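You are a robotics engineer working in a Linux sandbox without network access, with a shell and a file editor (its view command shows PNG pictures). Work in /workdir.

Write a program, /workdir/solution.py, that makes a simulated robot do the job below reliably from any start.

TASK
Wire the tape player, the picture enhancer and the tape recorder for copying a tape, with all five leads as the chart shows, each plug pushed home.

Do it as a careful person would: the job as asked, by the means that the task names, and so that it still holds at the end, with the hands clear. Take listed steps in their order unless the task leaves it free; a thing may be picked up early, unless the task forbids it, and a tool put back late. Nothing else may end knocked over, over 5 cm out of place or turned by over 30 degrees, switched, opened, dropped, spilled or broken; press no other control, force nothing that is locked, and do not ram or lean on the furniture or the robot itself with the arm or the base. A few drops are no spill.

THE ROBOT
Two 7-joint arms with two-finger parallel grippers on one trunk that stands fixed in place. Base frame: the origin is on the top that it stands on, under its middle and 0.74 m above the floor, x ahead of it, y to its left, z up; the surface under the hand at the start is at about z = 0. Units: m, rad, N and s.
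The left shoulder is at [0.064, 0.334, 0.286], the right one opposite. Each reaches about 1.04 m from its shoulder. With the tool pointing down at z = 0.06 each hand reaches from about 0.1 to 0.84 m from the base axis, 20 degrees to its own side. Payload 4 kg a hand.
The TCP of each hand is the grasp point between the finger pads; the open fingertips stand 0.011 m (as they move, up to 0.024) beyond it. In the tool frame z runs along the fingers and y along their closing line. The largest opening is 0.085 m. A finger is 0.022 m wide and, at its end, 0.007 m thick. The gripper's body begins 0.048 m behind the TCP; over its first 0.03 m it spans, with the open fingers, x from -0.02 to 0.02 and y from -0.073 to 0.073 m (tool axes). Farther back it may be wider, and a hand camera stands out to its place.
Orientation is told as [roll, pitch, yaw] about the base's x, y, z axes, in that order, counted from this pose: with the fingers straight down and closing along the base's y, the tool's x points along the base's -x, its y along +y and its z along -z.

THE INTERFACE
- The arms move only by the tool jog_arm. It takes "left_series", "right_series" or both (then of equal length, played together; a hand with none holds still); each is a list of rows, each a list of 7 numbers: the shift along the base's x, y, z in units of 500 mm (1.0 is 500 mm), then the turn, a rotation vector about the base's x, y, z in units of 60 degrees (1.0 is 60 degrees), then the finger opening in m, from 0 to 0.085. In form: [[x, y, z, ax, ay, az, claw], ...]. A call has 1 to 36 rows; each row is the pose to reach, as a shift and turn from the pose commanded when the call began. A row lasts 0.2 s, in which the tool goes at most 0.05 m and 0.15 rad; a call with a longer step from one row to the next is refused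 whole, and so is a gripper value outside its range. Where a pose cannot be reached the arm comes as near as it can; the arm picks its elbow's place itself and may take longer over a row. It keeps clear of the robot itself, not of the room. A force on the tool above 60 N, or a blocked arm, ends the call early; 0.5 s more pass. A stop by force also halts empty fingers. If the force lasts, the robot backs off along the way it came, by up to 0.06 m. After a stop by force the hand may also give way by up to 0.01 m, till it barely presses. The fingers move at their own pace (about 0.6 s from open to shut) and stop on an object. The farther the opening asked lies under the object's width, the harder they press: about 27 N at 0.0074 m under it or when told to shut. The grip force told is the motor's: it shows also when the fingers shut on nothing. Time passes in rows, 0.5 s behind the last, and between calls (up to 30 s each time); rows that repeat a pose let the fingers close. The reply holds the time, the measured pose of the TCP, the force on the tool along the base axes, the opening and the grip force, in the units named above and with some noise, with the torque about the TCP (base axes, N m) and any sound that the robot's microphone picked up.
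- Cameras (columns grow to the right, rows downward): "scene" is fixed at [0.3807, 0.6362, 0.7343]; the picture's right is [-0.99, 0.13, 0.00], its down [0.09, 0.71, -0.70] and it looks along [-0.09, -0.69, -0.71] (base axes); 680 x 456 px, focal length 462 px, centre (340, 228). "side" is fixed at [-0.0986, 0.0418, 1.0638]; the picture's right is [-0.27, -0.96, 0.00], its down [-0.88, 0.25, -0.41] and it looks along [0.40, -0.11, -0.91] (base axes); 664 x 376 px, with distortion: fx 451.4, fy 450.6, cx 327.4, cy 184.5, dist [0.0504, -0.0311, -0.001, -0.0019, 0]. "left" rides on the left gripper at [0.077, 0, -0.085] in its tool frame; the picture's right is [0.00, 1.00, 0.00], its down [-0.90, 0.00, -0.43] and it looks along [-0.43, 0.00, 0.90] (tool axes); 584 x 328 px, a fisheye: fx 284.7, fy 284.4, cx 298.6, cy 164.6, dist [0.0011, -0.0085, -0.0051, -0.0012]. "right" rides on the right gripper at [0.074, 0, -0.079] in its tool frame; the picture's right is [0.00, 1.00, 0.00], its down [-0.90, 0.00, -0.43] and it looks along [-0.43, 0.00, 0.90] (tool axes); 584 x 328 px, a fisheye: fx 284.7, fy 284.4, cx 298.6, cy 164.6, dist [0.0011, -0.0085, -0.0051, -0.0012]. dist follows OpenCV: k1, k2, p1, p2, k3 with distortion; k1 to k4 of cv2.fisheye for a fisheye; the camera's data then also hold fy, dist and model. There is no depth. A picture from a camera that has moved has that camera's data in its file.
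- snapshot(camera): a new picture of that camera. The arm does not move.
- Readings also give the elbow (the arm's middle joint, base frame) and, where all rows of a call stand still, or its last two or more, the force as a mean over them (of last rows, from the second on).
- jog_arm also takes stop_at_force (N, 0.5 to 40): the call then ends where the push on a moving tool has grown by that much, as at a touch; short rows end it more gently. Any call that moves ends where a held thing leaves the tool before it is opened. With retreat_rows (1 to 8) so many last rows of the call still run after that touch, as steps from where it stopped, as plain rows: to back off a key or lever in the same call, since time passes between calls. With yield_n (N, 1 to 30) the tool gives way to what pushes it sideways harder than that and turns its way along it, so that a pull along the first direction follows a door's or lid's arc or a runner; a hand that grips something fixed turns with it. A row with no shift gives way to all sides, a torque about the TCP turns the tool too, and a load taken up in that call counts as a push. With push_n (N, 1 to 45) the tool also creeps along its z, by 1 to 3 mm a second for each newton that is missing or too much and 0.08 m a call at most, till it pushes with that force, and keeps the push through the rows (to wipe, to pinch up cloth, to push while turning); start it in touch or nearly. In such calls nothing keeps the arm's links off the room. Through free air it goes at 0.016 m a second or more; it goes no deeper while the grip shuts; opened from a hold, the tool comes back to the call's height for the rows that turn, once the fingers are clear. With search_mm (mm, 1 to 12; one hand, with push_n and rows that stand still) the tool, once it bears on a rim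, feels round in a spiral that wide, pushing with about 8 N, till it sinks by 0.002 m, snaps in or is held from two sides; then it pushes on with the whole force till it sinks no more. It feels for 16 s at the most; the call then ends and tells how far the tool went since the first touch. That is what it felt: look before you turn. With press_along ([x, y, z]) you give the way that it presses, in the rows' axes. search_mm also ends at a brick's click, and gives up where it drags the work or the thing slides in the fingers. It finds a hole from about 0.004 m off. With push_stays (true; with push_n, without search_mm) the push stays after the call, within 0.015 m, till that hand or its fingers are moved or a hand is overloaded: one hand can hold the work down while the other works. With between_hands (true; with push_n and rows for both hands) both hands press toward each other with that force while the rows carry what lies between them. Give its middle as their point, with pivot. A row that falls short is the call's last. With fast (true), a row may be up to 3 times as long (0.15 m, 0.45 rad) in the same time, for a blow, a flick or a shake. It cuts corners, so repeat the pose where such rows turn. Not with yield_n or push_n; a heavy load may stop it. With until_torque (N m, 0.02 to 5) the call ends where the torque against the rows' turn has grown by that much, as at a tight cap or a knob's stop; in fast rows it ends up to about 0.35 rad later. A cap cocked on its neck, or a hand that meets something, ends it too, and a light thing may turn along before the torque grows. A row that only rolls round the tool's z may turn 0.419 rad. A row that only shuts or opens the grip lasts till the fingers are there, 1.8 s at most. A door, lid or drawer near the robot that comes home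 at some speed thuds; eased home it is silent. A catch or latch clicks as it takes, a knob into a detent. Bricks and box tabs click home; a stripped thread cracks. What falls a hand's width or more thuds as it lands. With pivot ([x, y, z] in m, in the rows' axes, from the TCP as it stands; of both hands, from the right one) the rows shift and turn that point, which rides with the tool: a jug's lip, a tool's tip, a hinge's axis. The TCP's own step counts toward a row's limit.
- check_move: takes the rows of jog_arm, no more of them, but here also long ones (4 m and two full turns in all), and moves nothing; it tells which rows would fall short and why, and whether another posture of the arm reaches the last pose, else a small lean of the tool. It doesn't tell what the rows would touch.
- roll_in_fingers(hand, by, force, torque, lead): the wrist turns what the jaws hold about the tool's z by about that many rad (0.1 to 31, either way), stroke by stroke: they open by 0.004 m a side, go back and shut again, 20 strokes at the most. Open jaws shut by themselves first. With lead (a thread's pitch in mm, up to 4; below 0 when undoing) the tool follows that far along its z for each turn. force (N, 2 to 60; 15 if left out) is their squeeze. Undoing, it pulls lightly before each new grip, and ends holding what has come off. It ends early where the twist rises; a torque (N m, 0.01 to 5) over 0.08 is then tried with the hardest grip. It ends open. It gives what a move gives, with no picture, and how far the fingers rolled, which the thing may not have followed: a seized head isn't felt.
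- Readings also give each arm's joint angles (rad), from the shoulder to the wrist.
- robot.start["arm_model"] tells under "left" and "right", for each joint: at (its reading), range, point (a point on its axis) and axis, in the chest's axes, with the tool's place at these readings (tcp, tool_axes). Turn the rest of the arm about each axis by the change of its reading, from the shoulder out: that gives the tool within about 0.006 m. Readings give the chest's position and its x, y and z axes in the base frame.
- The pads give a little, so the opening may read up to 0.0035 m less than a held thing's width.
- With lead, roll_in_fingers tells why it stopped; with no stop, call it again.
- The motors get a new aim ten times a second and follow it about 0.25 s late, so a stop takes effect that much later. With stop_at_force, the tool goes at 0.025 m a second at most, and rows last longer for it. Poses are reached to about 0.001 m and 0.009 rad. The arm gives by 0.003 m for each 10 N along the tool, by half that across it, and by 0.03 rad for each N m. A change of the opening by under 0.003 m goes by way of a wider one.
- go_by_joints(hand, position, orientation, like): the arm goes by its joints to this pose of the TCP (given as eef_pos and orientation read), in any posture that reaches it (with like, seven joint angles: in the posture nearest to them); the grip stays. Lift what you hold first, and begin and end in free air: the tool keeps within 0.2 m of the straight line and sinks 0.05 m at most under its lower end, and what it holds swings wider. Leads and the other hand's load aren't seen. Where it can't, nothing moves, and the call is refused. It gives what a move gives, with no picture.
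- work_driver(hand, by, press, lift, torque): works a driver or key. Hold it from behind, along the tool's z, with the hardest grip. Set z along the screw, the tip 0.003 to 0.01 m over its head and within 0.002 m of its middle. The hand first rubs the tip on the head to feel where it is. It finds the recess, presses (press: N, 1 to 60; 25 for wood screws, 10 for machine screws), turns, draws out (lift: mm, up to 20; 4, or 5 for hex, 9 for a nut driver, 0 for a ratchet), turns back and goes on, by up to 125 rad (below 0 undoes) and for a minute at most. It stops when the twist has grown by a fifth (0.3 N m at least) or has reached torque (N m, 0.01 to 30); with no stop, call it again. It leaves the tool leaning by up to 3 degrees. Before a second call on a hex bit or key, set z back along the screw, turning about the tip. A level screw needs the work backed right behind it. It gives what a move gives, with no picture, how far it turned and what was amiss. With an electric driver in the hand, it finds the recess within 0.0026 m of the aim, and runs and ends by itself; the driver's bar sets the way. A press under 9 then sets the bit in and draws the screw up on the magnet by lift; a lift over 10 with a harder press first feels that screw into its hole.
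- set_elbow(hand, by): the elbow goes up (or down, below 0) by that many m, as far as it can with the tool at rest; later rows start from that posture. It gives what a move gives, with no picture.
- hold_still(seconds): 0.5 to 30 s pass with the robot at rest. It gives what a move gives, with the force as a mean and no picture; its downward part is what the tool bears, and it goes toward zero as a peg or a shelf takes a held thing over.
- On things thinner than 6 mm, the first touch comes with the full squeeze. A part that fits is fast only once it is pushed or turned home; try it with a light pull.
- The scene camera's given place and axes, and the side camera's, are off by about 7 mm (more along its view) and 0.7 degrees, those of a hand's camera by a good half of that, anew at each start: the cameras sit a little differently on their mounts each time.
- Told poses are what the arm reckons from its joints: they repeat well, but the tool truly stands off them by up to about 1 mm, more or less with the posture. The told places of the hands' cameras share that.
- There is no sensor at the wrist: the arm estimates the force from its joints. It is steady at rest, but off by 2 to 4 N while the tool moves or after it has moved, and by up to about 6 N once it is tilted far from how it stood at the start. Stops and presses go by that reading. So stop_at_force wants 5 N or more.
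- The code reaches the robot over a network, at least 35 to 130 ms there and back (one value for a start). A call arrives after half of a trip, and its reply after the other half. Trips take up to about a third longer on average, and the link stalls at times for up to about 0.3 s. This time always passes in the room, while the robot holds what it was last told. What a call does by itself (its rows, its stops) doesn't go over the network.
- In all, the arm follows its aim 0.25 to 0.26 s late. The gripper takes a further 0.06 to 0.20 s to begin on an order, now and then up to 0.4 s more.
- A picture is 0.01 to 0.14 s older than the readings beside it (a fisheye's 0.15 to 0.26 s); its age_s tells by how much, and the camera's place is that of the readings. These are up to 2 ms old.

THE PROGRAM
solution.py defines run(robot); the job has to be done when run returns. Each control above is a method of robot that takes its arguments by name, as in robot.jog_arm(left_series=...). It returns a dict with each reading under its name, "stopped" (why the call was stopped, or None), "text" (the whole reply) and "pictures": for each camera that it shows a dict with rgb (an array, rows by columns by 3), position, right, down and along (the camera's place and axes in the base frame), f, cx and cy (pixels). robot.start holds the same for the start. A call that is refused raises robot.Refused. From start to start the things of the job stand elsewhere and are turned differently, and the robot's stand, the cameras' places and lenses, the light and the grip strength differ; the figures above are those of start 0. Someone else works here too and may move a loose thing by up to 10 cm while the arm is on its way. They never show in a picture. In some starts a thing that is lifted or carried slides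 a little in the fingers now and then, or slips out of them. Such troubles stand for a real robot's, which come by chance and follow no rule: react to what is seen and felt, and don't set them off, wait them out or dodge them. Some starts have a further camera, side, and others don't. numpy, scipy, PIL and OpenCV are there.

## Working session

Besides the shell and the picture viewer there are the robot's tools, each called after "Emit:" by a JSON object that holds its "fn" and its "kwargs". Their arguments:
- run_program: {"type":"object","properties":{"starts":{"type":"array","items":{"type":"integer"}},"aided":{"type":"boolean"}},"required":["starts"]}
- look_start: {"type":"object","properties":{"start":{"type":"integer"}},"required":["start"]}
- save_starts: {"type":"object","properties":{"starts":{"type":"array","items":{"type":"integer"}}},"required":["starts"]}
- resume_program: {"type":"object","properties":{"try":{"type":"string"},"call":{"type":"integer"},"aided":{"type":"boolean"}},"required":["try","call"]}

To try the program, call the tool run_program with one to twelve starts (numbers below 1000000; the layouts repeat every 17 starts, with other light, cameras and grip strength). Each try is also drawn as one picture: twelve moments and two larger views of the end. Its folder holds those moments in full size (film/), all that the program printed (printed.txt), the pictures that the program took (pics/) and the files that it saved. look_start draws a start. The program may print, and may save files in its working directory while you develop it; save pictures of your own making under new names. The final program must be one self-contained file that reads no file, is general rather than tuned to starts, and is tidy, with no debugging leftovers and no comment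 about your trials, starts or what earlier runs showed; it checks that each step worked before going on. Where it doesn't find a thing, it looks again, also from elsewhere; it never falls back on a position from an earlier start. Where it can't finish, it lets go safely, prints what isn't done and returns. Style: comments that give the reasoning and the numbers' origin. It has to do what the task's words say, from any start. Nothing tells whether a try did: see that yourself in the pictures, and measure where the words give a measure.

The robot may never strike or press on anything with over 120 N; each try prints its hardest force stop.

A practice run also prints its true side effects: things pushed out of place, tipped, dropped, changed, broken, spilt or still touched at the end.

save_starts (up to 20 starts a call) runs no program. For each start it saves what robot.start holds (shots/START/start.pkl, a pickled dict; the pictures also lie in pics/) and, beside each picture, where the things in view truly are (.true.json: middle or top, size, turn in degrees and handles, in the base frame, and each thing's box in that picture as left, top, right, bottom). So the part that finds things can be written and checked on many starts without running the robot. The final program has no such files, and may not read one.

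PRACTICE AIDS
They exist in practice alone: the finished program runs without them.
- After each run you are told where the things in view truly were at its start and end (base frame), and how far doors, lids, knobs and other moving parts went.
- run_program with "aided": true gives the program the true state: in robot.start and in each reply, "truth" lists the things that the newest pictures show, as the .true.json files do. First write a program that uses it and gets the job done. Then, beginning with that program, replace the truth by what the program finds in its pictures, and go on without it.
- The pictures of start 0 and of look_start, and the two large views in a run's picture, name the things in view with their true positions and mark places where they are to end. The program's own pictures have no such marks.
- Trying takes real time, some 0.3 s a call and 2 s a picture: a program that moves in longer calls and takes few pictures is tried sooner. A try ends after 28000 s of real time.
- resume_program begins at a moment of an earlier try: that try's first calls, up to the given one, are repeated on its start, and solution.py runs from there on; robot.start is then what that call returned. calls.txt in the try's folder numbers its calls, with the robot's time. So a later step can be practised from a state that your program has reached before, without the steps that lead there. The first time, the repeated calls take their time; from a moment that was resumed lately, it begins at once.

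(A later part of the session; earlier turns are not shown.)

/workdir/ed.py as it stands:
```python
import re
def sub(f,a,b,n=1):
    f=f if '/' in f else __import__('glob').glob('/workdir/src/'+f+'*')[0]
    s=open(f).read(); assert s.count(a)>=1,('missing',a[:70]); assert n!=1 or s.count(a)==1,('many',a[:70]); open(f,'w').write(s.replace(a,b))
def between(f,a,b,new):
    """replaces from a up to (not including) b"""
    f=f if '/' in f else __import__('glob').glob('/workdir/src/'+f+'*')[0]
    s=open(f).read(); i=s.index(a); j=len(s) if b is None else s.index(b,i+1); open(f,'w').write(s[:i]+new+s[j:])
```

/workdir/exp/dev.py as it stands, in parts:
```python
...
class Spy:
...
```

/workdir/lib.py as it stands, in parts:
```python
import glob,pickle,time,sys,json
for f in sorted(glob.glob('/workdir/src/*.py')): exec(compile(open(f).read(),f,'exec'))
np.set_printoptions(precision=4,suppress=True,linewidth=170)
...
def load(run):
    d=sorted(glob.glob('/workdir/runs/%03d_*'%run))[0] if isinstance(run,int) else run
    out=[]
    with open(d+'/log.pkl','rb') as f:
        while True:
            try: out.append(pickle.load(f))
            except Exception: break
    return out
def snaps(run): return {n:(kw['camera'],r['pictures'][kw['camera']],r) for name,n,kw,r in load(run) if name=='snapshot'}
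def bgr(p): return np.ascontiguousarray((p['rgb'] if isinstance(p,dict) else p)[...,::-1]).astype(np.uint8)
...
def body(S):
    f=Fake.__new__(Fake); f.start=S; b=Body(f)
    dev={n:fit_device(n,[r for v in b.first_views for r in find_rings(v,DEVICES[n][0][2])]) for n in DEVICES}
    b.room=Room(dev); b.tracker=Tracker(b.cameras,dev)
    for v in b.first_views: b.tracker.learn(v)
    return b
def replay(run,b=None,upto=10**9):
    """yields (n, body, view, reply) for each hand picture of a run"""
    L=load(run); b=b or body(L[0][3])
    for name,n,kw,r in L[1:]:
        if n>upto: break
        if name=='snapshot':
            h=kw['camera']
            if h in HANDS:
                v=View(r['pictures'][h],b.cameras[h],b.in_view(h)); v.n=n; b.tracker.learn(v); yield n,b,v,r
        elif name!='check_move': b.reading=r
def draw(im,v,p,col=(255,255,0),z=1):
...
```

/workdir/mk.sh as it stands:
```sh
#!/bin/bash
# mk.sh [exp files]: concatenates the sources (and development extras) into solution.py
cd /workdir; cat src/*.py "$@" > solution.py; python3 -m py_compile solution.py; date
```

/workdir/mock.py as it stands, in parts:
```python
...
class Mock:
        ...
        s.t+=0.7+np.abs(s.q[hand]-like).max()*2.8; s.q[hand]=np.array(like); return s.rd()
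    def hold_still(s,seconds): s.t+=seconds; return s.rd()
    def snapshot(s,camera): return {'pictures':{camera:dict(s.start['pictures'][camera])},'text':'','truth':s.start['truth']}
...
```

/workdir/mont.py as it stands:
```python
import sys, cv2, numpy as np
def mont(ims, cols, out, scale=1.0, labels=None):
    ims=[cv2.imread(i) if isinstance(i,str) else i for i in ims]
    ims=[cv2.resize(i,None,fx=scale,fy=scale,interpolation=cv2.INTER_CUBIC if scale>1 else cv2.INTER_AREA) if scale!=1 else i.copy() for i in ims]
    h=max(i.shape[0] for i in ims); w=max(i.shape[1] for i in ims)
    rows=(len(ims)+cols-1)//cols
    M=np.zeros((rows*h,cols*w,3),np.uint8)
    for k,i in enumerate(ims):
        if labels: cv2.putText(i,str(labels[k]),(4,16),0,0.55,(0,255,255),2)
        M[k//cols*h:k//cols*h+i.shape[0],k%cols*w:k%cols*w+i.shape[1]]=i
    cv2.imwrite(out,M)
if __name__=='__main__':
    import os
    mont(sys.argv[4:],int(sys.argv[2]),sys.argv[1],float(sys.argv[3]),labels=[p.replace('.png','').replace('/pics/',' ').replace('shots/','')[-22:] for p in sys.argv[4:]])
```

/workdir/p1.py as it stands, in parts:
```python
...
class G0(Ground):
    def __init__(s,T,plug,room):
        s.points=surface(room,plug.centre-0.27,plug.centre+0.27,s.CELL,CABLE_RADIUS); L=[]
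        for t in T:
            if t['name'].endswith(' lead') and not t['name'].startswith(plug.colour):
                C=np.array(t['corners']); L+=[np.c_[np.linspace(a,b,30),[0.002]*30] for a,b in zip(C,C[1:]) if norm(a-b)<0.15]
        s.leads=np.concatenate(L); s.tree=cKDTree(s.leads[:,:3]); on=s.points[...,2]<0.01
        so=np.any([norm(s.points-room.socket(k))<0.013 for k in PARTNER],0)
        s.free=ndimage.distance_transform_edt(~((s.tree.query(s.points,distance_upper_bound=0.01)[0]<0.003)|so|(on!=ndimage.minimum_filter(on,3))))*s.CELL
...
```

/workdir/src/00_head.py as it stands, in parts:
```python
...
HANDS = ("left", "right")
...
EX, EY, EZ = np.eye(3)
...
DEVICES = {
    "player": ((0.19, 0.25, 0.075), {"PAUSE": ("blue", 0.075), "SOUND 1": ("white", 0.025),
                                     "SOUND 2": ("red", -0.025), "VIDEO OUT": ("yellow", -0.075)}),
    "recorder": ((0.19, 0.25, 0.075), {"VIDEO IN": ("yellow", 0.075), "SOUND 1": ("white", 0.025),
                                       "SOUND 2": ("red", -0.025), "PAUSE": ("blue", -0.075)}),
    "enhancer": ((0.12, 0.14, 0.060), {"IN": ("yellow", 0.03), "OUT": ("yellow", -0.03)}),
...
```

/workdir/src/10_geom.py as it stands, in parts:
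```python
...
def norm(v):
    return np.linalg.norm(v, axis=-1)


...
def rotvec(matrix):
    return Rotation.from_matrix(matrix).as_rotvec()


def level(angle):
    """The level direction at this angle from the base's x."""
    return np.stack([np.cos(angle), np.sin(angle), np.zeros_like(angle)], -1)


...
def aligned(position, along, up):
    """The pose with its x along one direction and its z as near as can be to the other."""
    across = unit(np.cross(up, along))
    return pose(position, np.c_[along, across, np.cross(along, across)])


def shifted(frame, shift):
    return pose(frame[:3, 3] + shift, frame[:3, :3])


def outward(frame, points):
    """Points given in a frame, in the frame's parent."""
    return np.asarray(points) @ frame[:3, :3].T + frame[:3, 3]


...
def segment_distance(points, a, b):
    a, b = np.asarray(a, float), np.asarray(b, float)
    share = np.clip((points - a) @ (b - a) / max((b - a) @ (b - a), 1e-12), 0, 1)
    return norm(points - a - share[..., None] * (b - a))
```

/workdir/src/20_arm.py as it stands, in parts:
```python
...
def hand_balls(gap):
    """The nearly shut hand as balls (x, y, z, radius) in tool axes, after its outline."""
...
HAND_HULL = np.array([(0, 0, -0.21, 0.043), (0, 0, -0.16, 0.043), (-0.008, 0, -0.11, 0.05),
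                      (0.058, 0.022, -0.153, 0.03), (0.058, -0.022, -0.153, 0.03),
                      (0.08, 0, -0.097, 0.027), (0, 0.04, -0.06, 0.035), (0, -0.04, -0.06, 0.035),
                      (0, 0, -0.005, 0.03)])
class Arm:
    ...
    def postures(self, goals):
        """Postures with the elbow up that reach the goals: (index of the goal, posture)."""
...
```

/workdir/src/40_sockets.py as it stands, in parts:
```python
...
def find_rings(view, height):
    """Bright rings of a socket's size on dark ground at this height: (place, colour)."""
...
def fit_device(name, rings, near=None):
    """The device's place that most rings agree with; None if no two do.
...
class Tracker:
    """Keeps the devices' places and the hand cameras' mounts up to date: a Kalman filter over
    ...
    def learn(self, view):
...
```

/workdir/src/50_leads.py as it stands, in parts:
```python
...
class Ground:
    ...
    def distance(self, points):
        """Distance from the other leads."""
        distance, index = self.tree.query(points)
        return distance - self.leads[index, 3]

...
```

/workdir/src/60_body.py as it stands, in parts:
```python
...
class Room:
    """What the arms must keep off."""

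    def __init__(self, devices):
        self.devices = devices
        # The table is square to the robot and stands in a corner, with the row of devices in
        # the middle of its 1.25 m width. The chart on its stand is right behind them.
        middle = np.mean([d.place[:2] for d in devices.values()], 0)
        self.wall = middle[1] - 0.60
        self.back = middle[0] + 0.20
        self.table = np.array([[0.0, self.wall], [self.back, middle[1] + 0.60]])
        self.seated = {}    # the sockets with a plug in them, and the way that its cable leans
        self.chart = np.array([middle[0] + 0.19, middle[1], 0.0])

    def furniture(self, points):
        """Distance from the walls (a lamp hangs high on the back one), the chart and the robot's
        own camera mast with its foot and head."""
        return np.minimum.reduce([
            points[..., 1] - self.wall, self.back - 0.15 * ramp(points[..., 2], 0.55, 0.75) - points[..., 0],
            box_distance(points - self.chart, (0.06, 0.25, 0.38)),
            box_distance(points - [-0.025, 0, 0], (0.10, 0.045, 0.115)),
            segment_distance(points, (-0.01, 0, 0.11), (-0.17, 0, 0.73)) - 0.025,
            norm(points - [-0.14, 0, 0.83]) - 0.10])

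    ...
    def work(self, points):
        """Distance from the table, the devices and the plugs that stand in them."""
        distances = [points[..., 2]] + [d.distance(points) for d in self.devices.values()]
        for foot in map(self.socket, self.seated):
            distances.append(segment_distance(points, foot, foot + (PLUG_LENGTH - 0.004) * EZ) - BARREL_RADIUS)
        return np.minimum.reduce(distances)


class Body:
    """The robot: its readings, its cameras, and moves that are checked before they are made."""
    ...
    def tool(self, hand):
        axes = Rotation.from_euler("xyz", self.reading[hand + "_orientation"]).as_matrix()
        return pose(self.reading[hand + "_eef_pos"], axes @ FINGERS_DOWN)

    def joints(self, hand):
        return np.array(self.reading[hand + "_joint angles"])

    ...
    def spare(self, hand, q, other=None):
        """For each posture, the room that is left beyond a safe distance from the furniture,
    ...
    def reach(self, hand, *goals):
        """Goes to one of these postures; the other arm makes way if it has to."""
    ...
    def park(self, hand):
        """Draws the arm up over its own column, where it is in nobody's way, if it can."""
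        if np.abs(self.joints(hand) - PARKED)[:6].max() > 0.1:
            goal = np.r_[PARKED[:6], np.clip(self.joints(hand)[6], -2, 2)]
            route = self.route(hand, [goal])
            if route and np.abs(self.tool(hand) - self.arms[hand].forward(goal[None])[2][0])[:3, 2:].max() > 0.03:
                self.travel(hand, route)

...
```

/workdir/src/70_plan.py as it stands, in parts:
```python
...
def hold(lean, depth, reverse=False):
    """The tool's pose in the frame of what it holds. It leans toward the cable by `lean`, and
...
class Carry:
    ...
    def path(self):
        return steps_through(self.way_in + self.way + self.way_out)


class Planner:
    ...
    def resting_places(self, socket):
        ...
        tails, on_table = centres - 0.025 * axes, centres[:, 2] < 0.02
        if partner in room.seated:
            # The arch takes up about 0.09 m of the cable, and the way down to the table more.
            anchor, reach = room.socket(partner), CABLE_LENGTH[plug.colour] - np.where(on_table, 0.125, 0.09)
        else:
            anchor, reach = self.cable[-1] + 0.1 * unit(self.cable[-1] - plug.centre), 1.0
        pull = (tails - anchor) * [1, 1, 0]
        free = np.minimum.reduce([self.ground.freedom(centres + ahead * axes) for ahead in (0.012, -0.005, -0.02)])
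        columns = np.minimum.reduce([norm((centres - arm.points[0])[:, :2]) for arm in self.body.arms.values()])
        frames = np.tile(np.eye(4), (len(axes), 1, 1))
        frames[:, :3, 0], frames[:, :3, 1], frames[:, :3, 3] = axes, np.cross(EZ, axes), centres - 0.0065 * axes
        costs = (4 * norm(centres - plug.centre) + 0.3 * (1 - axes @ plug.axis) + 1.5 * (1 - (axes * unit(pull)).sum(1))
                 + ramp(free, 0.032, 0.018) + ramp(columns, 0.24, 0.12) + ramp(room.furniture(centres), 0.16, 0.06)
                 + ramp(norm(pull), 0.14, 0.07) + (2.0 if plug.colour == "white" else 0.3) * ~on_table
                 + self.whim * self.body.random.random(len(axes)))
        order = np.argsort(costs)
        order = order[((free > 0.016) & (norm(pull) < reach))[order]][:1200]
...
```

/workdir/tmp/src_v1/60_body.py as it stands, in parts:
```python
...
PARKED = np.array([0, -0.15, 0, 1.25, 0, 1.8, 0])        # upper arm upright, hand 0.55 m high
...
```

```bash
cd /workdir && cat > tmp/q.py <<'E'
import sys; sys.path.insert(0,'/workdir')
from lib import *
seen=set()
for run in (2,3,4,5,6):
    try: L=load(run)
    except Exception as e: print(run,e); continue
    for x in L:
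        if not isinstance(x,tuple) or len(x)!=4: continue
        name,n,kw,r=x
        if name=='check_move':
            k=re.sub(r'[-\d.]+','#',r['text'])[:200]
            if k not in seen: seen.add(k); print(run,n,{a:b for a,b in r.items() if a not in('pictures','truth')})
L=load(5); print([ (k,v) for k,v in L[5][3].items() if k not in('pictures','truth')])
E
python3 tmp/q.py | cut -c1-900 | head -30; grep -ih "itself\|clear" runs/*/printed.txt | sort | uniq -c | sort -rn | head -5 | cut -c1-400
```

```text
[('stopped', None), ('text', 'time: 7.8\nleft_eef_pos: [0.3512, 0.3284, 0.5439]\nleft_orientation: [-0.222, -0.103, 1.153]\nleft_wrist_force: [0.6, 0.4, 0.6]\nleft_ft_torque: [-0.25, 0.17, 0.07]\nleft_finger_gap: 0.0851\nleft_grip_force: 0.0\nleft_joint angles: [-0.037, -0.152, -0.03, 1.251, -0.003, 1.798, 2.004]\nleft_elbow: [-0.004, 0.3332, 0.7022]\nright_eef_pos: [0.4666, -0.2162, 0.3174]\nright_orientation: [0.007, 0.229, -0.132]\nright_wrist_force: [-0.3, 0.1, -1.7]\nright_ft_torque: [-0.06, 0.12, -0.13]\nright_finger_gap: 0.0851\nright_grip_force: 0.0\nright_joint angles: [-0.393, 0.712, -1.239, 1.269, 0.485, 1.733, 2.257]\nright_elbow: [0.3059, -0.4421, 0.608]\nchest position: [-0.0, 0.0001, 0.2857]\nchest axes: [[1.0, 0.0, 0.0], [0.0, 1.0, 0.0], [0.0, 0.0, 1.0]]'), ('time', 7.8), ('left_eef_pos', [0.3512, 0.3284, 0.5439]), ('left_orientation', [-0.222, -0.103, 1.153]), ('left_wri
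      1 {'stopped': None, 'text': 'left hand would fall short: row 1 (row 1: the arm would meet the other arm; short by 0.022 m and 0.0 rad; no clear posture reaches the last pose from here; it does with the tool turned by [0.0, -0.262, 0.0] rad about the base axes)', 'left hand would fall short': 'row 1 (row 1: the arm would meet the other arm; short by 0.022 m and 0.0 rad; no clear posture reach
      1 left hand would fall short: row 1 (row 1: the arm would meet the robot's body; short by 0.036 m and 0.0 rad; no clear posture reaches the last pose from here)
      1 left hand would fall short: row 1 (row 1: joint 4, 7 at its end (1 is at the shoulder); short by 0.1 m and 0.0 rad; no clear posture reaches the last pose from here; it does with the tool turned by [0.0, 0.524, 0.0] rad about the base axes)
```

```bash
cd /workdir && grep -n -B2 -A1 "would meet" runs/*/printed.txt | cut -c1-330 | head -60; cat exp/e1.py | head -50
```

```text
runs/003_start12/printed.txt-18-47.1 left [0.35, 0.1099, 0.2999] [0.002, 0.004, -1.574] F [1.4, 1.2, 0.1] gap 0.0848 0.0 q [1.424, 0.195, 0.941, 1.74, -0.161, 1.29, -2.016] []
runs/003_start12/printed.txt-19-left hand would fall short: row 1 (row 1: joint 4, 7 at its end (1 is at the shoulder); short by 0.1 m and 0.0 rad; no clear posture reaches the last pose from here; it does with the tool turned by [0.0, 0.524, 0.0] rad about the base axes)
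runs/003_start12/printed.txt:20:{'stopped': None, 'text': 'left hand would fall short: row 1 (row 1: the arm would meet the other arm; short by 0.022 m and 0.0 rad; no clear posture reaches the last pose from here; it does with the tool turned by [0.0, -0.262, 0.0] rad about the base axes)', 'left hand would fall short': 'row 1 
runs/003_start12/printed.txt:21:left hand would fall short: row 1 (row 1: the arm would meet the robot's body; short by 0.036 m and 0.0 rad; no clear posture reaches the last pose from here)
def run(robot):
    x=X(robot)
    x.go('left',[0.38,0.15,0.25],R0)
    x.go('right',[0.38,-0.2,0.33],Rz(90)@R0)
    p,R=look([0.38,-0.13,0.36],[0.38,0.15,0.33],[0,0,-1]); 
    print(p,R)
    x.go('right',p,R)
    x.snap('right')
    x.go('left',None,Rz(90)@R0); x.snap('right')
    x.go('left',g=0.03,hold=5); x.snap('right')
    x.go('left',g=0.012,hold=5); x.snap('right');x.snap('left')
    x.go('right',[0.38,-0.25,0.33],Rz(90)@R0)
    x.go('left',[0.42,0.2,0.2],R0,g=0.085); x.snap('left')
    x.go('left',[0.47,0.2,0.11],R0); x.snap('left')
    x.go('left',[0.44,0.25,0.11],Ry(-35)@R0); x.snap('left')
    x.go('left',[0.42,0.2,0.2],R0)
    x.gj('left',[0.35,0.1,0.3],Rz(90)@R0)
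    x.gj('left',[0.35,0.1,0.3],Rz(90)@R0,like=[1,0.5,0.5,1.5,-0.3,1.4,0.5])
    x.gj('left',[0.35,0.11,0.3],Rz(90)@R0,like=[1,0.5,0.5,1.5,-0.3,1.4,0.5])
    x.gj('left',[0.35,0.11,0.3],Rz(-90)@R0,like=[1,0.5,0.5,1.5,-0.3,1.4,-1.5])
    print(robot.check_move(left_series=[[-0.4,0.3,-0.5,0,0,0,0.08]])['text'])
    print(robot.check_move(left_series=[[0,-0.6,0,0,0,0,0.08]]))
    print(robot.check_move(left_series=[[-0.7,-0.22,0,0,0,0,0.08]])['text'])
    x.snap('scene');x.snap('side')
```

```bash
cd /workdir && cat > exp/e5.py <<'E'
def run(robot):
    t0=time.time(); print('T0',t0%10000)
    robot=Spy(robot); b=Body(robot)
    dev={n:fit_device(n,[r for v in b.first_views for r in find_rings(v,DEVICES[n][0][2])]) for n in DEVICES}
    b.room=Room(dev); b.tracker=Tracker(b.cameras,dev)
    for v in b.first_views: b.tracker.learn(v)
    b.park('right'); print('parked',b.reading['time'],b.joints('right'))
    col=b.arms['right'].points[0]*[1,1,0]
    for h in HANDS:
        arm=b.arms[h]
        T=aligned([0.27,-0.334,0.2],-EY,EZ)@hold(0.3,0.006)
        q=arm.postures([T])[1]; q=q[np.argsort(-b.spare(h,q,PARKED))]
        b.reach(h,*q[:3]); print(h,b.reading['time'],b.joints(h),q[0])
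        for z in (0.01,0.12):
          for ax,lean in ((-90,0),(-90,30),(-90,55),(-135,20),(-180,0),(-45,30)):
            F=aligned([0.3,-0.334-0.05*np.sin(np.radians(lean)),z],level(np.radians(ax)),EZ)@hold(np.radians(lean),0.006)
            P=[shifted(F,-d*EX) for d in np.r_[0,np.arange(0.02,0.19,0.005)]]
            here=b.tool(h)
            r=robot.check_move(**{h+'_series':[[*map(float,(p[:3,3]-here[:3,3])/.5),*map(float,rotvec(p[:3,:3]@here[:3,:3].T)/np.radians(60)),0.024] for p in P]})
            m=re.search(r'rows? (\d+)',r['text']); k=int(m.group(1))-1 if m else -1
            B=hand_balls(0.024); c=outward(P[k],B[:,:3]); B2=hand_balls(0.085); c2=outward(P[k],B2[:,:3])
            print(h,z,ax,lean,k,'fine',(norm((c-col)[:,:2])-B[:,3]).min().round(3),'open',(norm((c2-col)[:,:2])-B2[:,3]).min().round(3),'hull',(norm((outward(P[k],HAND_HULL[:,:3])-col)[:,:2])-HAND_HULL[:,3]).min().round(3),r['text'][28:130])
    print('T1',time.time()%10000,time.time()-t0,b.reading['time'])
E
./mk.sh exp/dev.py exp/e5.py; sed -i 's/    def hold_still/    def check_move(s,**kw): return {"text":""}\n    def hold_still/' mock.py; python3 mock.py 0 | head -8
```

```text
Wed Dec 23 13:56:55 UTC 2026
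T0 4215.888157129288
   #1 3.0 jog_arm right [0.3505, -0.3289, 0.545] F [0.0, 0.0, 0.0] gap 0.024 
   #2 6.4 go_by_joints right [0.3511, -0.3287, 0.5443] F [0.0, 0.0, 0.0] gap 0.024 dq 0.0 
parked 6.360943321322385 [ 0.   -0.15  0.    1.25  0.    1.8  -2.  ]
   #3 11.6 go_by_joints left [0.27, -0.3287, 0.22] F [0.0, 0.0, 0.0] gap 0.085 dq 0.0 
left 11.557792903647744 [ 1.6753  1.0287  1.3051  1.0299 -1.207   1.4509  0.879 ] [ 1.6753  1.0287  1.3051  1.0299 -1.207   1.4509  0.879 ]
left 0.01 -90 0 -1 fine -0.012 open -0.012 hull -0.019 
left 0.01 -90 30 -1 fine -0.005 open -0.011 hull -0.018 
```

Emit:
{"fn": "run_program", "kwargs": {"starts": [0,1,2]}}

```text
start 0: the program ran to its end; ended at 29 s after 31 calls; force stops 0; side effects: none; picture: runs/007_start0/film.png
truly, at the start (base frame, m): yellow lead middle [0.275, 0.15, 0.002]; yellow plug middle [0.28, 0.322, 0.007], turned 2.0 degrees; yellow plug middle [0.271, -0.022, 0.007], turned 3.0 degrees; green lead middle [0.323, -0.346, 0.002]; green plug middle [0.272, -0.182, 0.007], turned -168.0 degrees; green plug middle [0.374, -0.51, 0.007], turned 22.0 degrees; white lead middle [0.183, -0.064, 0.002]; white plug middle [0.169, 0.261, 0.006], turned -179.0 degrees; white plug middle [0.196, -0.389, 0.006], turned -7.0 degrees; red lead middle [0.197, -0.066, 0.003]; red plug middle [0.224, 0.264, 0.007], turned 58.0 degrees; red plug middle [0.165, -0.395, 0.007], turned -7.0 degrees; blue lead middle [0.15, -0.168, 0.003]; blue plug middle [0.09, 0.23, 0.006], turned 8.0 degrees; blue plug middle [0.204, -0.567, 0.006], turned -173.0 degrees; wiring chart middle [0.578, -0.094, 0.186], turned -88.0 degrees
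truly, at the end (base frame, m): yellow lead middle [0.275, 0.15, 0.002]; yellow plug middle [0.28, 0.322, 0.007], turned 2.0 degrees; yellow plug middle [0.271, -0.022, 0.007], turned 3.0 degrees; green lead middle [0.323, -0.346, 0.002]; green plug middle [0.272, -0.182, 0.007], turned -168.0 degrees; green plug middle [0.374, -0.51, 0.007], turned 22.0 degrees; white lead middle [0.183, -0.064, 0.002]; white plug middle [0.169, 0.261, 0.006], turned -179.0 degrees; white plug middle [0.196, -0.389, 0.006], turned -7.0 degrees; red lead middle [0.197, -0.066, 0.003]; red plug middle [0.224, 0.264, 0.007], turned 58.0 degrees; red plug middle [0.165, -0.395, 0.007], turned -7.0 degrees; blue lead middle [0.15, -0.168, 0.003]; blue plug middle [0.09, 0.23, 0.006], turned 8.0 degrees; blue plug middle [0.204, -0.567, 0.006], turned -173.0 degrees; tape recorder middle [0.41, -0.34, 0.038], turned -87.0 degrees
135 20 26 fine 0.051 open 0.051 hull 0.052 row 27, 28, 29, 30, 31, 32, 33, 34, 35 (row 27: the arm would meet the robot's body; short by 0.004 m 
left 0.12 -180 0 16 fine 0.039 open 0.039 hull 0.038 row 17, 18, 19, 20, 21, 22, 23, 24, 25, 26, 27, 28, 29, 30, 31, 32, 33, 34, 35 (row 17: the arm would 
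left 0.12 -45 30 15 fine 0.045 open 0.045 hull 0.044 row 16, 17, 18, 19, 20, 21, 22, 23, 24, 25, 26, 27, 28, 29, 30, 31, 32, 33, 34, 35 (row 16: the arm wo
right 28.4 [-1.189  0.178 -1.712  2.243  0.478  1.138 -2.36 ] [-1.1689  0.1924 -1.7095  2.2436  0.4909  1.1442 -2.3854]
right 0.01 -90 0 1 fine 0.153 open 0.143 hull 0.145  row 2, 3, 4, 5, 6, 7, 8, 9, 10, 11, 12, 13, 14, 15, 16, 17, 18, 19, 20, 21, 22, 23, 24, 25, 26, 27, 2
right 0.01 -90 30 5 fine 0.133 open 0.123 hull 0.125  row 6, 7, 8, 9, 10, 11, 12, 13, 14, 15, 16, 17, 18, 19, 20, 21, 22, 23, 24, 25, 26, 27, 28, 29, 30, 3
right 0.01 -90 55 22 fine 0.051 open 0.041 hull 0.042  row 23, 24, 25, 26, 27, 28, 29, 30, 31, 32, 33, 34, 35 (row 23: the arm would meet the robot's body; 
right 0.01 -135 20 15 fine 0.106 open 0.105 hull 0.106  row 16, 17, 18, 19, 20, 21, 22, 23, 24, 25, 26, 27, 28, 29, 30, 31, 32, 33, 34, 35 (row 16: joint 4, 
right 0.01 -180 0 1 fine 0.114 open 0.114 hull 0.113  row 2, 3, 4, 5, 6, 7, 8, 9, 10, 11, 12, 13, 14, 15, 16, 17, 18, 19, 20, 21, 22, 23, 24, 25, 26, 27, 2
right 0.01 -45 30 0 fine 0.126 open 0.126 hull 0.126  row 1, 2, 3, 4, 5, 6, 7, 8, 9, 10, 11, 12, 13, 14, 15, 16, 17, 18, 19, 20, 21, 22, 23, 24, 25, 26, 27
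right 0.12 -90 0 12 fine 0.098 open 0.088 hull 0.09  row 13, 14, 15, 16, 17, 18, 19, 20, 21, 22, 23, 24, 25, 26, 27, 28, 29, 30, 31, 32, 33, 34, 35 (row 1
right 0.12 -90 30 16 fine 0.079 open 0.068 hull 0.07  row 17, 18, 19, 20, 21, 22, 23, 24, 25, 26, 27, 28, 29, 30, 31, 32, 33, 34, 35 (row 17: joint 4, 7 at
right 0.12 -90 55 22 fine 0.051 open 0.041 hull 0.042  row 23, 24, 25, 26, 27, 28, 29, 30, 31, 32, 33, 34, 35 (row 23: the arm would meet the robot's body; 
right 0.12 -135 20 26 fine 0.051 open 0.051 hull 0.052  row 27, 28, 29, 30, 31, 32, 33, 34, 35 (row 27: the arm would meet the robot's body; short by 0.005 m
right 0.12 -180 0 12 fine 0.059 open 0.059 hull 0.058  row 13, 14, 15, 16, 17, 18, 19, 20, 21, 22, 23, 24, 25, 26, 27, 28, 29, 30, 31, 32, 33, 34, 35 (row 1
right 0.12 -45 30 0 fine 0.126 open 0.126 hull 0.126  row 1, 2, 3, 4, 5, 6, 7, 8, 9, 10, 11, 12, 13, 14, 15, 16, 17, 18, 19, 20, 21, 22, 23, 24, 25, 26, 27
T1 4332.200650930405 49.528403520584106 28.4

start 1: the program ran to its end; ended at 33 s after 34 calls; force stops 0; side effects: none; picture: runs/007_start1/film.png
truly, at the start (base frame, m): yellow lead middle [0.269, 0.042, 0.002]; yellow plug middle [0.292, 0.213, 0.007], turned 167.0 degrees; yellow plug middle [0.246, -0.128, 0.007], turned -6.0 degrees; green lead middle [0.293, -0.271, 0.002]; green plug middle [0.301, -0.099, 0.007], turned 3.0 degrees; green plug middle [0.285, -0.442, 0.007], turned 1.0 degrees; white lead middle [0.297, 0.014, 0.002]; white plug middle [0.333, 0.343, 0.006], turned 174.0 degrees; white plug middle [0.252, -0.315, 0.006], turned -7.0 degrees; red lead middle [0.212, -0.041, 0.002]; red plug middle [0.24, 0.29, 0.007], turned 0.0 degrees; red plug middle [0.153, -0.365, 0.007], turned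 -20.0 degrees; blue lead middle [0.237, -0.061, 0.002]; blue plug middle [0.288, 0.34, 0.007], turned 5.0 degrees; blue plug middle [0.186, -0.461, 0.006], turned -10.0 degrees; tape recorder middle [0.462, -0.285, 0.038], turned -90.0 degrees
truly, at the end (base frame, m): yellow lead middle [0.269, 0.042, 0.002]; yellow plug middle [0.292, 0.213, 0.007], turned 167.0 degrees; yellow plug middle [0.246, -0.128, 0.007], turned -6.0 degrees; green lead middle [0.293, -0.271, 0.002]; green plug middle [0.301, -0.099, 0.007], turned 3.0 degrees; green plug middle [0.285, -0.442, 0.007], turned 1.0 degrees; white lead middle [0.297, 0.014, 0.002]; white plug middle [0.333, 0.343, 0.006], turned 174.0 degrees; white plug middle [0.252, -0.315, 0.006], turned -7.0 degrees; red lead middle [0.212, -0.041, 0.002]; red plug middle [0.24, 0.29, 0.007], turned 0.0 degrees; red plug middle [0.153, -0.365, 0.007], turned -20.0 degrees; blue lead middle [0.237, -0.061, 0.002]; blue plug middle [0.288, 0.34, 0.007], turned 5.0 degrees; blue plug middle [0.186, -0.461, 0.006], turned -10.0 degrees; tape recorder middle [0.462, -0.285, 0.038], turned -90.0 degrees
 0.12 -135 20 28 fine 0.04 open 0.04 hull 0.041 row 29, 30, 31, 32, 33, 34, 35 (row 29: the arm would meet the other arm; short by 0.006 m and 0.0 rad
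left 0.12 -180 0 16 fine 0.039 open 0.039 hull 0.038 row 17, 18, 19, 20, 21, 22, 23, 24, 25, 26, 27, 28, 29, 30, 31, 32, 33, 34, 35 (row 17: the arm would 
left 0.12 -45 30 15 fine 0.045 open 0.045 hull 0.044 row 16, 17, 18, 19, 20, 21, 22, 23, 24, 25, 26, 27, 28, 29, 30, 31, 32, 33, 34, 35 (row 16: the arm wo
right 32.6 [-1.208  0.178 -1.73   2.244  0.476  1.134 -2.36 ] [-1.1778  0.191  -1.7176  2.2435  0.4891  1.1449 -2.383 ]
right 0.01 -90 0 1 fine 0.153 open 0.143 hull 0.145  row 2, 3, 4, 5, 6, 7, 8, 9, 10, 11, 12, 13, 14, 15, 16, 17, 18, 19, 20, 21, 22, 23, 24, 25, 26, 27, 2
right 0.01 -90 30 5 fine 0.133 open 0.123 hull 0.125  row 6, 7, 8, 9, 10, 11, 12, 13, 14, 15, 16, 17, 18, 19, 20, 21, 22, 23, 24, 25, 26, 27, 28, 29, 30, 3
right 0.01 -90 55 22 fine 0.051 open 0.041 hull 0.041  row 23, 24, 25, 26, 27, 28, 29, 30, 31, 32, 33, 34, 35 (row 23: the arm would meet the robot's body; 
right 0.01 -135 20 16 fine 0.1 open 0.099 hull 0.101  row 17, 18, 19, 20, 21, 22, 23, 24, 25, 26, 27, 28, 29, 30, 31, 32, 33, 34, 35 (row 17: joint 4, 7 at
right 0.01 -180 0 1 fine 0.114 open 0.114 hull 0.113  row 2, 3, 4, 5, 6, 7, 8, 9, 10, 11, 12, 13, 14, 15, 16, 17, 18, 19, 20, 21, 22, 23, 24, 25, 26, 27, 2
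right 0.01 -45 30 0 fine 0.126 open 0.126 hull 0.126  row 1, 2, 3, 4, 5, 6, 7, 8, 9, 10, 11, 12, 13, 14, 15, 16, 17, 18, 19, 20, 21, 22, 23, 24, 25, 26, 27
right 0.12 -90 0 12 fine 0.098 open 0.088 hull 0.09  row 13, 14, 15, 16, 17, 18, 19, 20, 21, 22, 23, 24, 25, 26, 27, 28, 29, 30, 31, 32, 33, 34, 35 (row 1
right 0.12 -90 30 16 fine 0.078 open 0.068 hull 0.07  row 17, 18, 19, 20, 21, 22, 23, 24, 25, 26, 27, 28, 29, 30, 31, 32, 33, 34, 35 (row 17: joint 4, 7 at
right 0.12 -90 55 22 fine 0.051 open 0.041 hull 0.041  row 23, 24, 25, 26, 27, 28, 29, 30, 31, 32, 33, 34, 35 (row 23: the arm would meet the robot's body; 
right 0.12 -135 20 26 fine 0.05 open 0.05 hull 0.051  row 27, 28, 29, 30, 31, 32, 33, 34, 35 (row 27: the arm would meet the robot's body; short by 0.004 m
right 0.12 -180 0 13 fine 0.054 open 0.054 hull 0.053  row 14, 15, 16, 17, 18, 19, 20, 21, 22, 23, 24, 25, 26, 27, 28, 29, 30, 31, 32, 33, 34, 35 (row 14: j
right 0.12 -45 30 0 fine 0.126 open 0.126 hull 0.126  row 1, 2, 3, 4, 5, 6, 7, 8, 9, 10, 11, 12, 13, 14, 15, 16, 17, 18, 19, 20, 21, 22, 23, 24, 25, 26, 27
T1 4335.976747274399 53.28814482688904 32.6

start 2: the program ran to its end; ended at 33 s after 34 calls; force stops 0; side effects: none; picture: runs/007_start2/film.png
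truly, at the start (base frame, m): yellow lead middle [0.29, 0.216, 0.002]; yellow plug middle [0.273, 0.387, 0.007], turned 9.0 degrees; yellow plug middle [0.306, 0.045, 0.007], turned 10.0 degrees; green lead middle [0.267, -0.177, 0.002]; green plug middle [0.256, -0.005, 0.007], turned 9.0 degrees; green plug middle [0.277, -0.348, 0.007], turned 7.0 degrees; white lead middle [0.202, 0.007, 0.002]; white plug middle [0.198, 0.339, 0.007], turned 8.0 degrees; white plug middle [0.205, -0.324, 0.006], turned 2.0 degrees; red lead middle [0.227, 0.082, 0.002]; red plug middle [0.215, 0.414, 0.007], turned 5.0 degrees; red plug middle [0.239, -0.249, 0.007], turned 10.0 degrees; blue lead middle [0.157, 0.026, 0.002]; blue plug middle [0.144, 0.43, 0.007], turned 10.0 degrees; blue plug middle [0.17, -0.378, 0.006], turned 3.0 degrees; tape player middle [0.411, 0.255, 0.038], turned -86.0 degrees
truly, at the end (base frame, m): yellow lead middle [0.29, 0.216, 0.002]; yellow plug middle [0.273, 0.387, 0.007], turned 9.0 degrees; yellow plug middle [0.306, 0.045, 0.007], turned 10.0 degrees; green lead middle [0.267, -0.177, 0.002]; green plug middle [0.256, -0.005, 0.007], turned 9.0 degrees; green plug middle [0.277, -0.348, 0.007], turned 7.0 degrees; white lead middle [0.202, 0.007, 0.002]; white plug middle [0.198, 0.339, 0.007], turned 8.0 degrees; white plug middle [0.205, -0.324, 0.006], turned 2.0 degrees; red lead middle [0.227, 0.082, 0.002]; red plug middle [0.215, 0.414, 0.007], turned 5.0 degrees; red plug middle [0.239, -0.249, 0.007], turned 10.0 degrees; blue lead middle [0.157, 0.026, 0.002]; blue plug middle [0.144, 0.43, 0.007], turned 10.0 degrees; blue plug middle [0.17, -0.378, 0.006], turned 3.0 degrees; tape recorder middle [0.424, -0.194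, 0.038], turned -89.0 degrees
-135 20 28 fine 0.041 open 0.041 hull 0.042 row 29, 30, 31, 32, 33, 34, 35 (row 29: the arm would meet the other arm; short by 0.008 m and 0.0 rad
left 0.12 -180 0 16 fine 0.039 open 0.039 hull 0.038 row 17, 18, 19, 20, 21, 22, 23, 24, 25, 26, 27, 28, 29, 30, 31, 32, 33, 34, 35 (row 17: the arm would 
left 0.12 -45 30 15 fine 0.045 open 0.045 hull 0.044 row 16, 17, 18, 19, 20, 21, 22, 23, 24, 25, 26, 27, 28, 29, 30, 31, 32, 33, 34, 35 (row 16: the arm wo
right 32.3 [-1.196  0.176 -1.716  2.243  0.476  1.136 -2.353] [-1.1774  0.1916 -1.7172  2.2429  0.4897  1.1455 -2.3829]
right 0.01 -90 0 1 fine 0.153 open 0.143 hull 0.145  row 2, 3, 4, 5, 6, 7, 8, 9, 10, 11, 12, 13, 14, 15, 16, 17, 18, 19, 20, 21, 22, 23, 24, 25, 26, 27, 2
right 0.01 -90 30 5 fine 0.133 open 0.123 hull 0.125  row 6, 7, 8, 9, 10, 11, 12, 13, 14, 15, 16, 17, 18, 19, 20, 21, 22, 23, 24, 25, 26, 27, 28, 29, 30, 3
right 0.01 -90 55 22 fine 0.051 open 0.041 hull 0.042  row 23, 24, 25, 26, 27, 28, 29, 30, 31, 32, 33, 34, 35 (row 23: the arm would meet the robot's body; 
right 0.01 -135 20 15 fine 0.106 open 0.104 hull 0.106  row 16, 17, 18, 19, 20, 21, 22, 23, 24, 25, 26, 27, 28, 29, 30, 31, 32, 33, 34, 35 (row 16: joint 4, 
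right 0.01 -180 0 1 fine 0.114 open 0.114 hull 0.113  row 2, 3, 4, 5, 6, 7, 8, 9, 10, 11, 12, 13, 14, 15, 16, 17, 18, 19, 20, 21, 22, 23, 24, 25, 26, 27, 2
right 0.01 -45 30 0 fine 0.126 open 0.126 hull 0.126  row 1, 2, 3, 4, 5, 6, 7, 8, 9, 10, 11, 12, 13, 14, 15, 16, 17, 18, 19, 20, 21, 22, 23, 24, 25, 26, 27
right 0.12 -90 0 12 fine 0.098 open 0.088 hull 0.09  row 13, 14, 15, 16, 17, 18, 19, 20, 21, 22, 23, 24, 25, 26, 27, 28, 29, 30, 31, 32, 33, 34, 35 (row 1
right 0.12 -90 30 16 fine 0.078 open 0.068 hull 0.07  row 17, 18, 19, 20, 21, 22, 23, 24, 25, 26, 27, 28, 29, 30, 31, 32, 33, 34, 35 (row 17: joint 4, 7 at
right 0.12 -90 55 22 fine 0.051 open 0.041 hull 0.042  row 23, 24, 25, 26, 27, 28, 29, 30, 31, 32, 33, 34, 35 (row 23: the arm would meet the robot's body; 
right 0.12 -135 20 26 fine 0.051 open 0.051 hull 0.052  row 27, 28, 29, 30, 31, 32, 33, 34, 35 (row 27: the arm would meet the robot's body; short by 0.004 m
right 0.12 -180 0 12 fine 0.059 open 0.059 hull 0.058  row 13, 14, 15, 16, 17, 18, 19, 20, 21, 22, 23, 24, 25, 26, 27, 28, 29, 30, 31, 32, 33, 34, 35 (row 1
right 0.12 -45 30 0 fine 0.126 open 0.126 hull 0.126  row 1, 2, 3, 4, 5, 6, 7, 8, 9, 10, 11, 12, 13, 14, 15, 16, 17, 18, 19, 20, 21, 22, 23, 24, 25, 26, 27
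T1 4335.730145931244 53.10088348388672 32.3
```

```bash
cd /workdir && cat > tmp/e.py <<'E'
import sys; sys.path.insert(0,'/workdir')
from ed import *
sub('60','''    def __init__(self, devices):
        self.devices = devices
''','''    def __init__(self, devices, columns):
        self.devices, self.columns = devices, columns
''')
sub('60','''        """Distance from the table, the devices and the plugs that stand in them."""
        distances = [points[..., 2]] + [d.distance(points) for d in self.devices.values()]
''','''        """Distance from what the hands work close to: the table, the devices, the plugs that
        stand in them, and the columns on which the arms stand."""
        distances = [points[..., 2]] + [d.distance(points) for d in self.devices.values()]
        distances += [segment_distance(points, foot, foot + 0.16 * EZ) - 0.056 for foot in self.columns]
''')
sub('60','''        return np.minimum.reduce([
            (self.room.furniture(moving)''','''        for distances in (between, own):   # near the columns, the hand's fine shape is checked
            distances[:, -len(HAND_HULL):, :3] += 0.03
        return np.minimum.reduce([
            (self.room.furniture(moving)''')
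sub('70','''norm((centres - arm.points[0])[:, :2]) for arm in self.body.arms.values()''','''norm(centres - foot) for foot in room.columns''')
sub('/workdir/lib.py','Room(dev)','Room(dev,[a.points[0]*[1,1,0] for a in b.arms.values()])')
E
python3 tmp/e.py; export OMP_NUM_THREADS=1 OPENBLAS_NUM_THREADS=1; (python3 p1.py 0 1 > tmp/o1 2>&1 & python3 p1.py 2 12 > tmp/o2 2>&1; wait); cat tmp/o1 tmp/o2
```

```text
0 yellow enhancer [ 0.27 -0.02  0.01] -87: none 0.3s  SHIFT right lean 25 skew 25 rev 0 st 0.007 side -113 cost 0.83 to [ 0.2  -0.03  0.01] 4.4s
0 yellow player [0.28 0.32 0.01] 92: right lean 42 skew -12 rev 0 st 0.019 side 165 cost 0.75 0.3s
0 green enhancer [ 0.27 -0.18  0.01] 102: none 0.1s  SHIFT right lean -25 skew 0 rev 1 st 0.007 side 90 cost 0.38 to [ 0.23 -0.04  0.01] 1.9s
0 green recorder [ 0.37 -0.51  0.01] -68: none 0.1s  SHIFT right lean 0 skew 0 rev 0 st 0.007 side -67 cost 0.36 to [ 0.42 -0.37  0.08] 0.5s
0 red player [0.22 0.26 0.01] 148: right lean 22 skew 24 rev 0 st 0.019 side 165 cost 2.77 0.4s
0 white recorder [ 0.2  -0.39  0.01] -97: none 1.0s  SHIFT none 5.1s
0 white player [0.17 0.26 0.01] 91: right lean 58 skew 0 rev 0 st 0.019 side 120 cost 0.20 0.3s
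0 red recorder [ 0.16 -0.4   0.01] -97: none 0.6s  SHIFT none 11.2s
0 blue player [0.09 0.23 0.01] 98: right lean 58 skew 12 rev 0 st 0.019 side -165 cost 2.92 2.1s
0 blue recorder [ 0.2  -0.57  0.01] -83: none 0.6s  SHIFT none 6.1s
1 yellow enhancer [ 0.25 -0.13  0.01] -96: left lean 58 skew -12 rev 0 st 0.019 side -90 cost 0.40 0.3s
1 yellow player [0.29 0.21 0.01] 77: left lean 58 skew 0 rev 0 st 0.019 side 75 cost 0.17 0.3s
1 green enhancer [ 0.3  -0.1   0.01] 93: none 0.5s  SHIFT left lean 0 skew 0 rev 1 st 0.007 side 112 cost 0.59 to [ 0.24 -0.11  0.01] 1.7s
1 green recorder [ 0.28 -0.44  0.01] -89: left lean 58 skew 0 rev 0 st 0.019 side -135 cost 0.28 0.6s
1 red player [0.24 0.29 0.01] 90: left lean 58 skew 0 rev 0 st 0.019 side 60 cost 0.17 0.6s
1 white recorder [ 0.25 -0.32  0.01] -97: left lean 58 skew 0 rev 0 st 0.019 side 165 cost 2.83 2.0s
1 white player [0.33 0.34 0.01] 84: left lean 22 skew 12 rev 0 st 0.019 side 90 cost 0.70 0.5s
1 red recorder [ 0.15 -0.36  0.01] -110: left lean 58 skew -24 rev 0 st 0.019 side 165 cost 1.37 1.5s
1 blue player [0.29 0.34 0.01] 95: right lean 58 skew -24 rev 0 st 0.019 side 180 cost 2.86 1.3s
1 blue recorder [ 0.19 -0.46  0.01] -100: none 1.1s  SHIFT left lean 50 skew -25 rev 0 st 0.007 side -113 cost 0.82 to [ 0.24 -0.41  0.01] 3.3s
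2 yellow enhancer [0.31 0.04 0.01] -80: none 0.1s  SHIFT right lean -25 skew -25 rev 0 st 0.086 side -90 cost 2.44 to [0.25 0.08 0.01] 0.5s
2 yellow player [0.27 0.39 0.01] 99: none 0.1s  SHIFT left lean -50 skew 0 rev 1 st 0.007 side 90 cost 0.06 to [0.39 0.3  0.08] 0.5s
2 green enhancer [ 0.26 -0.    0.01] 99: right lean 42 skew 12 rev 0 st 0.019 side 165 cost 2.33 0.7s
2 green recorder [ 0.28 -0.35  0.01] -83: left lean 58 skew 12 rev 0 st 0.019 side -120 cost 0.36 0.3s
2 red player [0.22 0.41 0.01] 95: none 1.4s  SHIFT none 6.6s
2 white recorder [ 0.2  -0.32  0.01] -88: left lean 58 skew 0 rev 0 st 0.019 side 180 cost 2.30 1.8s
2 white player [0.2  0.34 0.01] 98: right lean 58 skew 12 rev 0 st 0.019 side -150 cost 1.27 2.4s
2 red recorder [ 0.24 -0.25  0.01] -80: left lean 58 skew 0 rev 0 st 0.019 side -135 cost 0.26 1.2s
2 blue player [0.14 0.43 0.01] 100: none 0.2s  SHIFT none 4.2s
2 blue recorder [ 0.17 -0.38  0.01] -87: none 0.7s  SHIFT right lean 50 skew 0 rev 0 st 0.134 side -90 cost 1.67 to [ 0.24 -0.19  0.01] 2.8s
12 yellow enhancer [0.37 0.05 0.01] -82: right lean 50 skew 12 rev 0 st 0.019 side -75 cost 0.41 0.2s
12 yellow player [0.35 0.4  0.01] 97: left lean 58 skew -12 rev 0 st 0.019 side 90 cost 0.34 0.3s
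12 green enhancer [ 0.39 -0.01  0.01] 93: none 0.1s  SHIFT none 0.1s
12 green recorder [ 0.38 -0.35  0.01] -88: none 0.1s  SHIFT left lean 50 skew 25 rev 0 st 0.074 side -90 cost 1.95 to [ 0.34 -0.1   0.01] 1.0s
12 red player [0.26 0.34 0.01] 86: left lean 58 skew 0 rev 0 st 0.019 side 90 cost 0.28 0.6s
12 white recorder [ 0.32 -0.22  0.01] -88: right lean 58 skew 0 rev 0 st 0.019 side -60 cost 0.17 0.3s
12 white player [0.31 0.44 0.01] 98: left lean 58 skew 0 rev 0 st 0.019 side 105 cost 0.18 0.3s
12 red recorder [ 0.19 -0.32  0.01] -93: left lean 58 skew 0 rev 0 st 0.019 side -165 cost 0.41 1.3s
12 blue player [0.14 0.33 0.01] 102: none 0.1s  SHIFT right lean 50 skew 0 rev 0 st 0.086 side 68 cost 1.29 to [0.27 0.29 0.01] 1.4s
12 blue recorder [ 0.22 -0.46  0.01] -104: right lean 58 skew -12 rev 0 st 0.019 side -105 cost 0.35 1.5s
```

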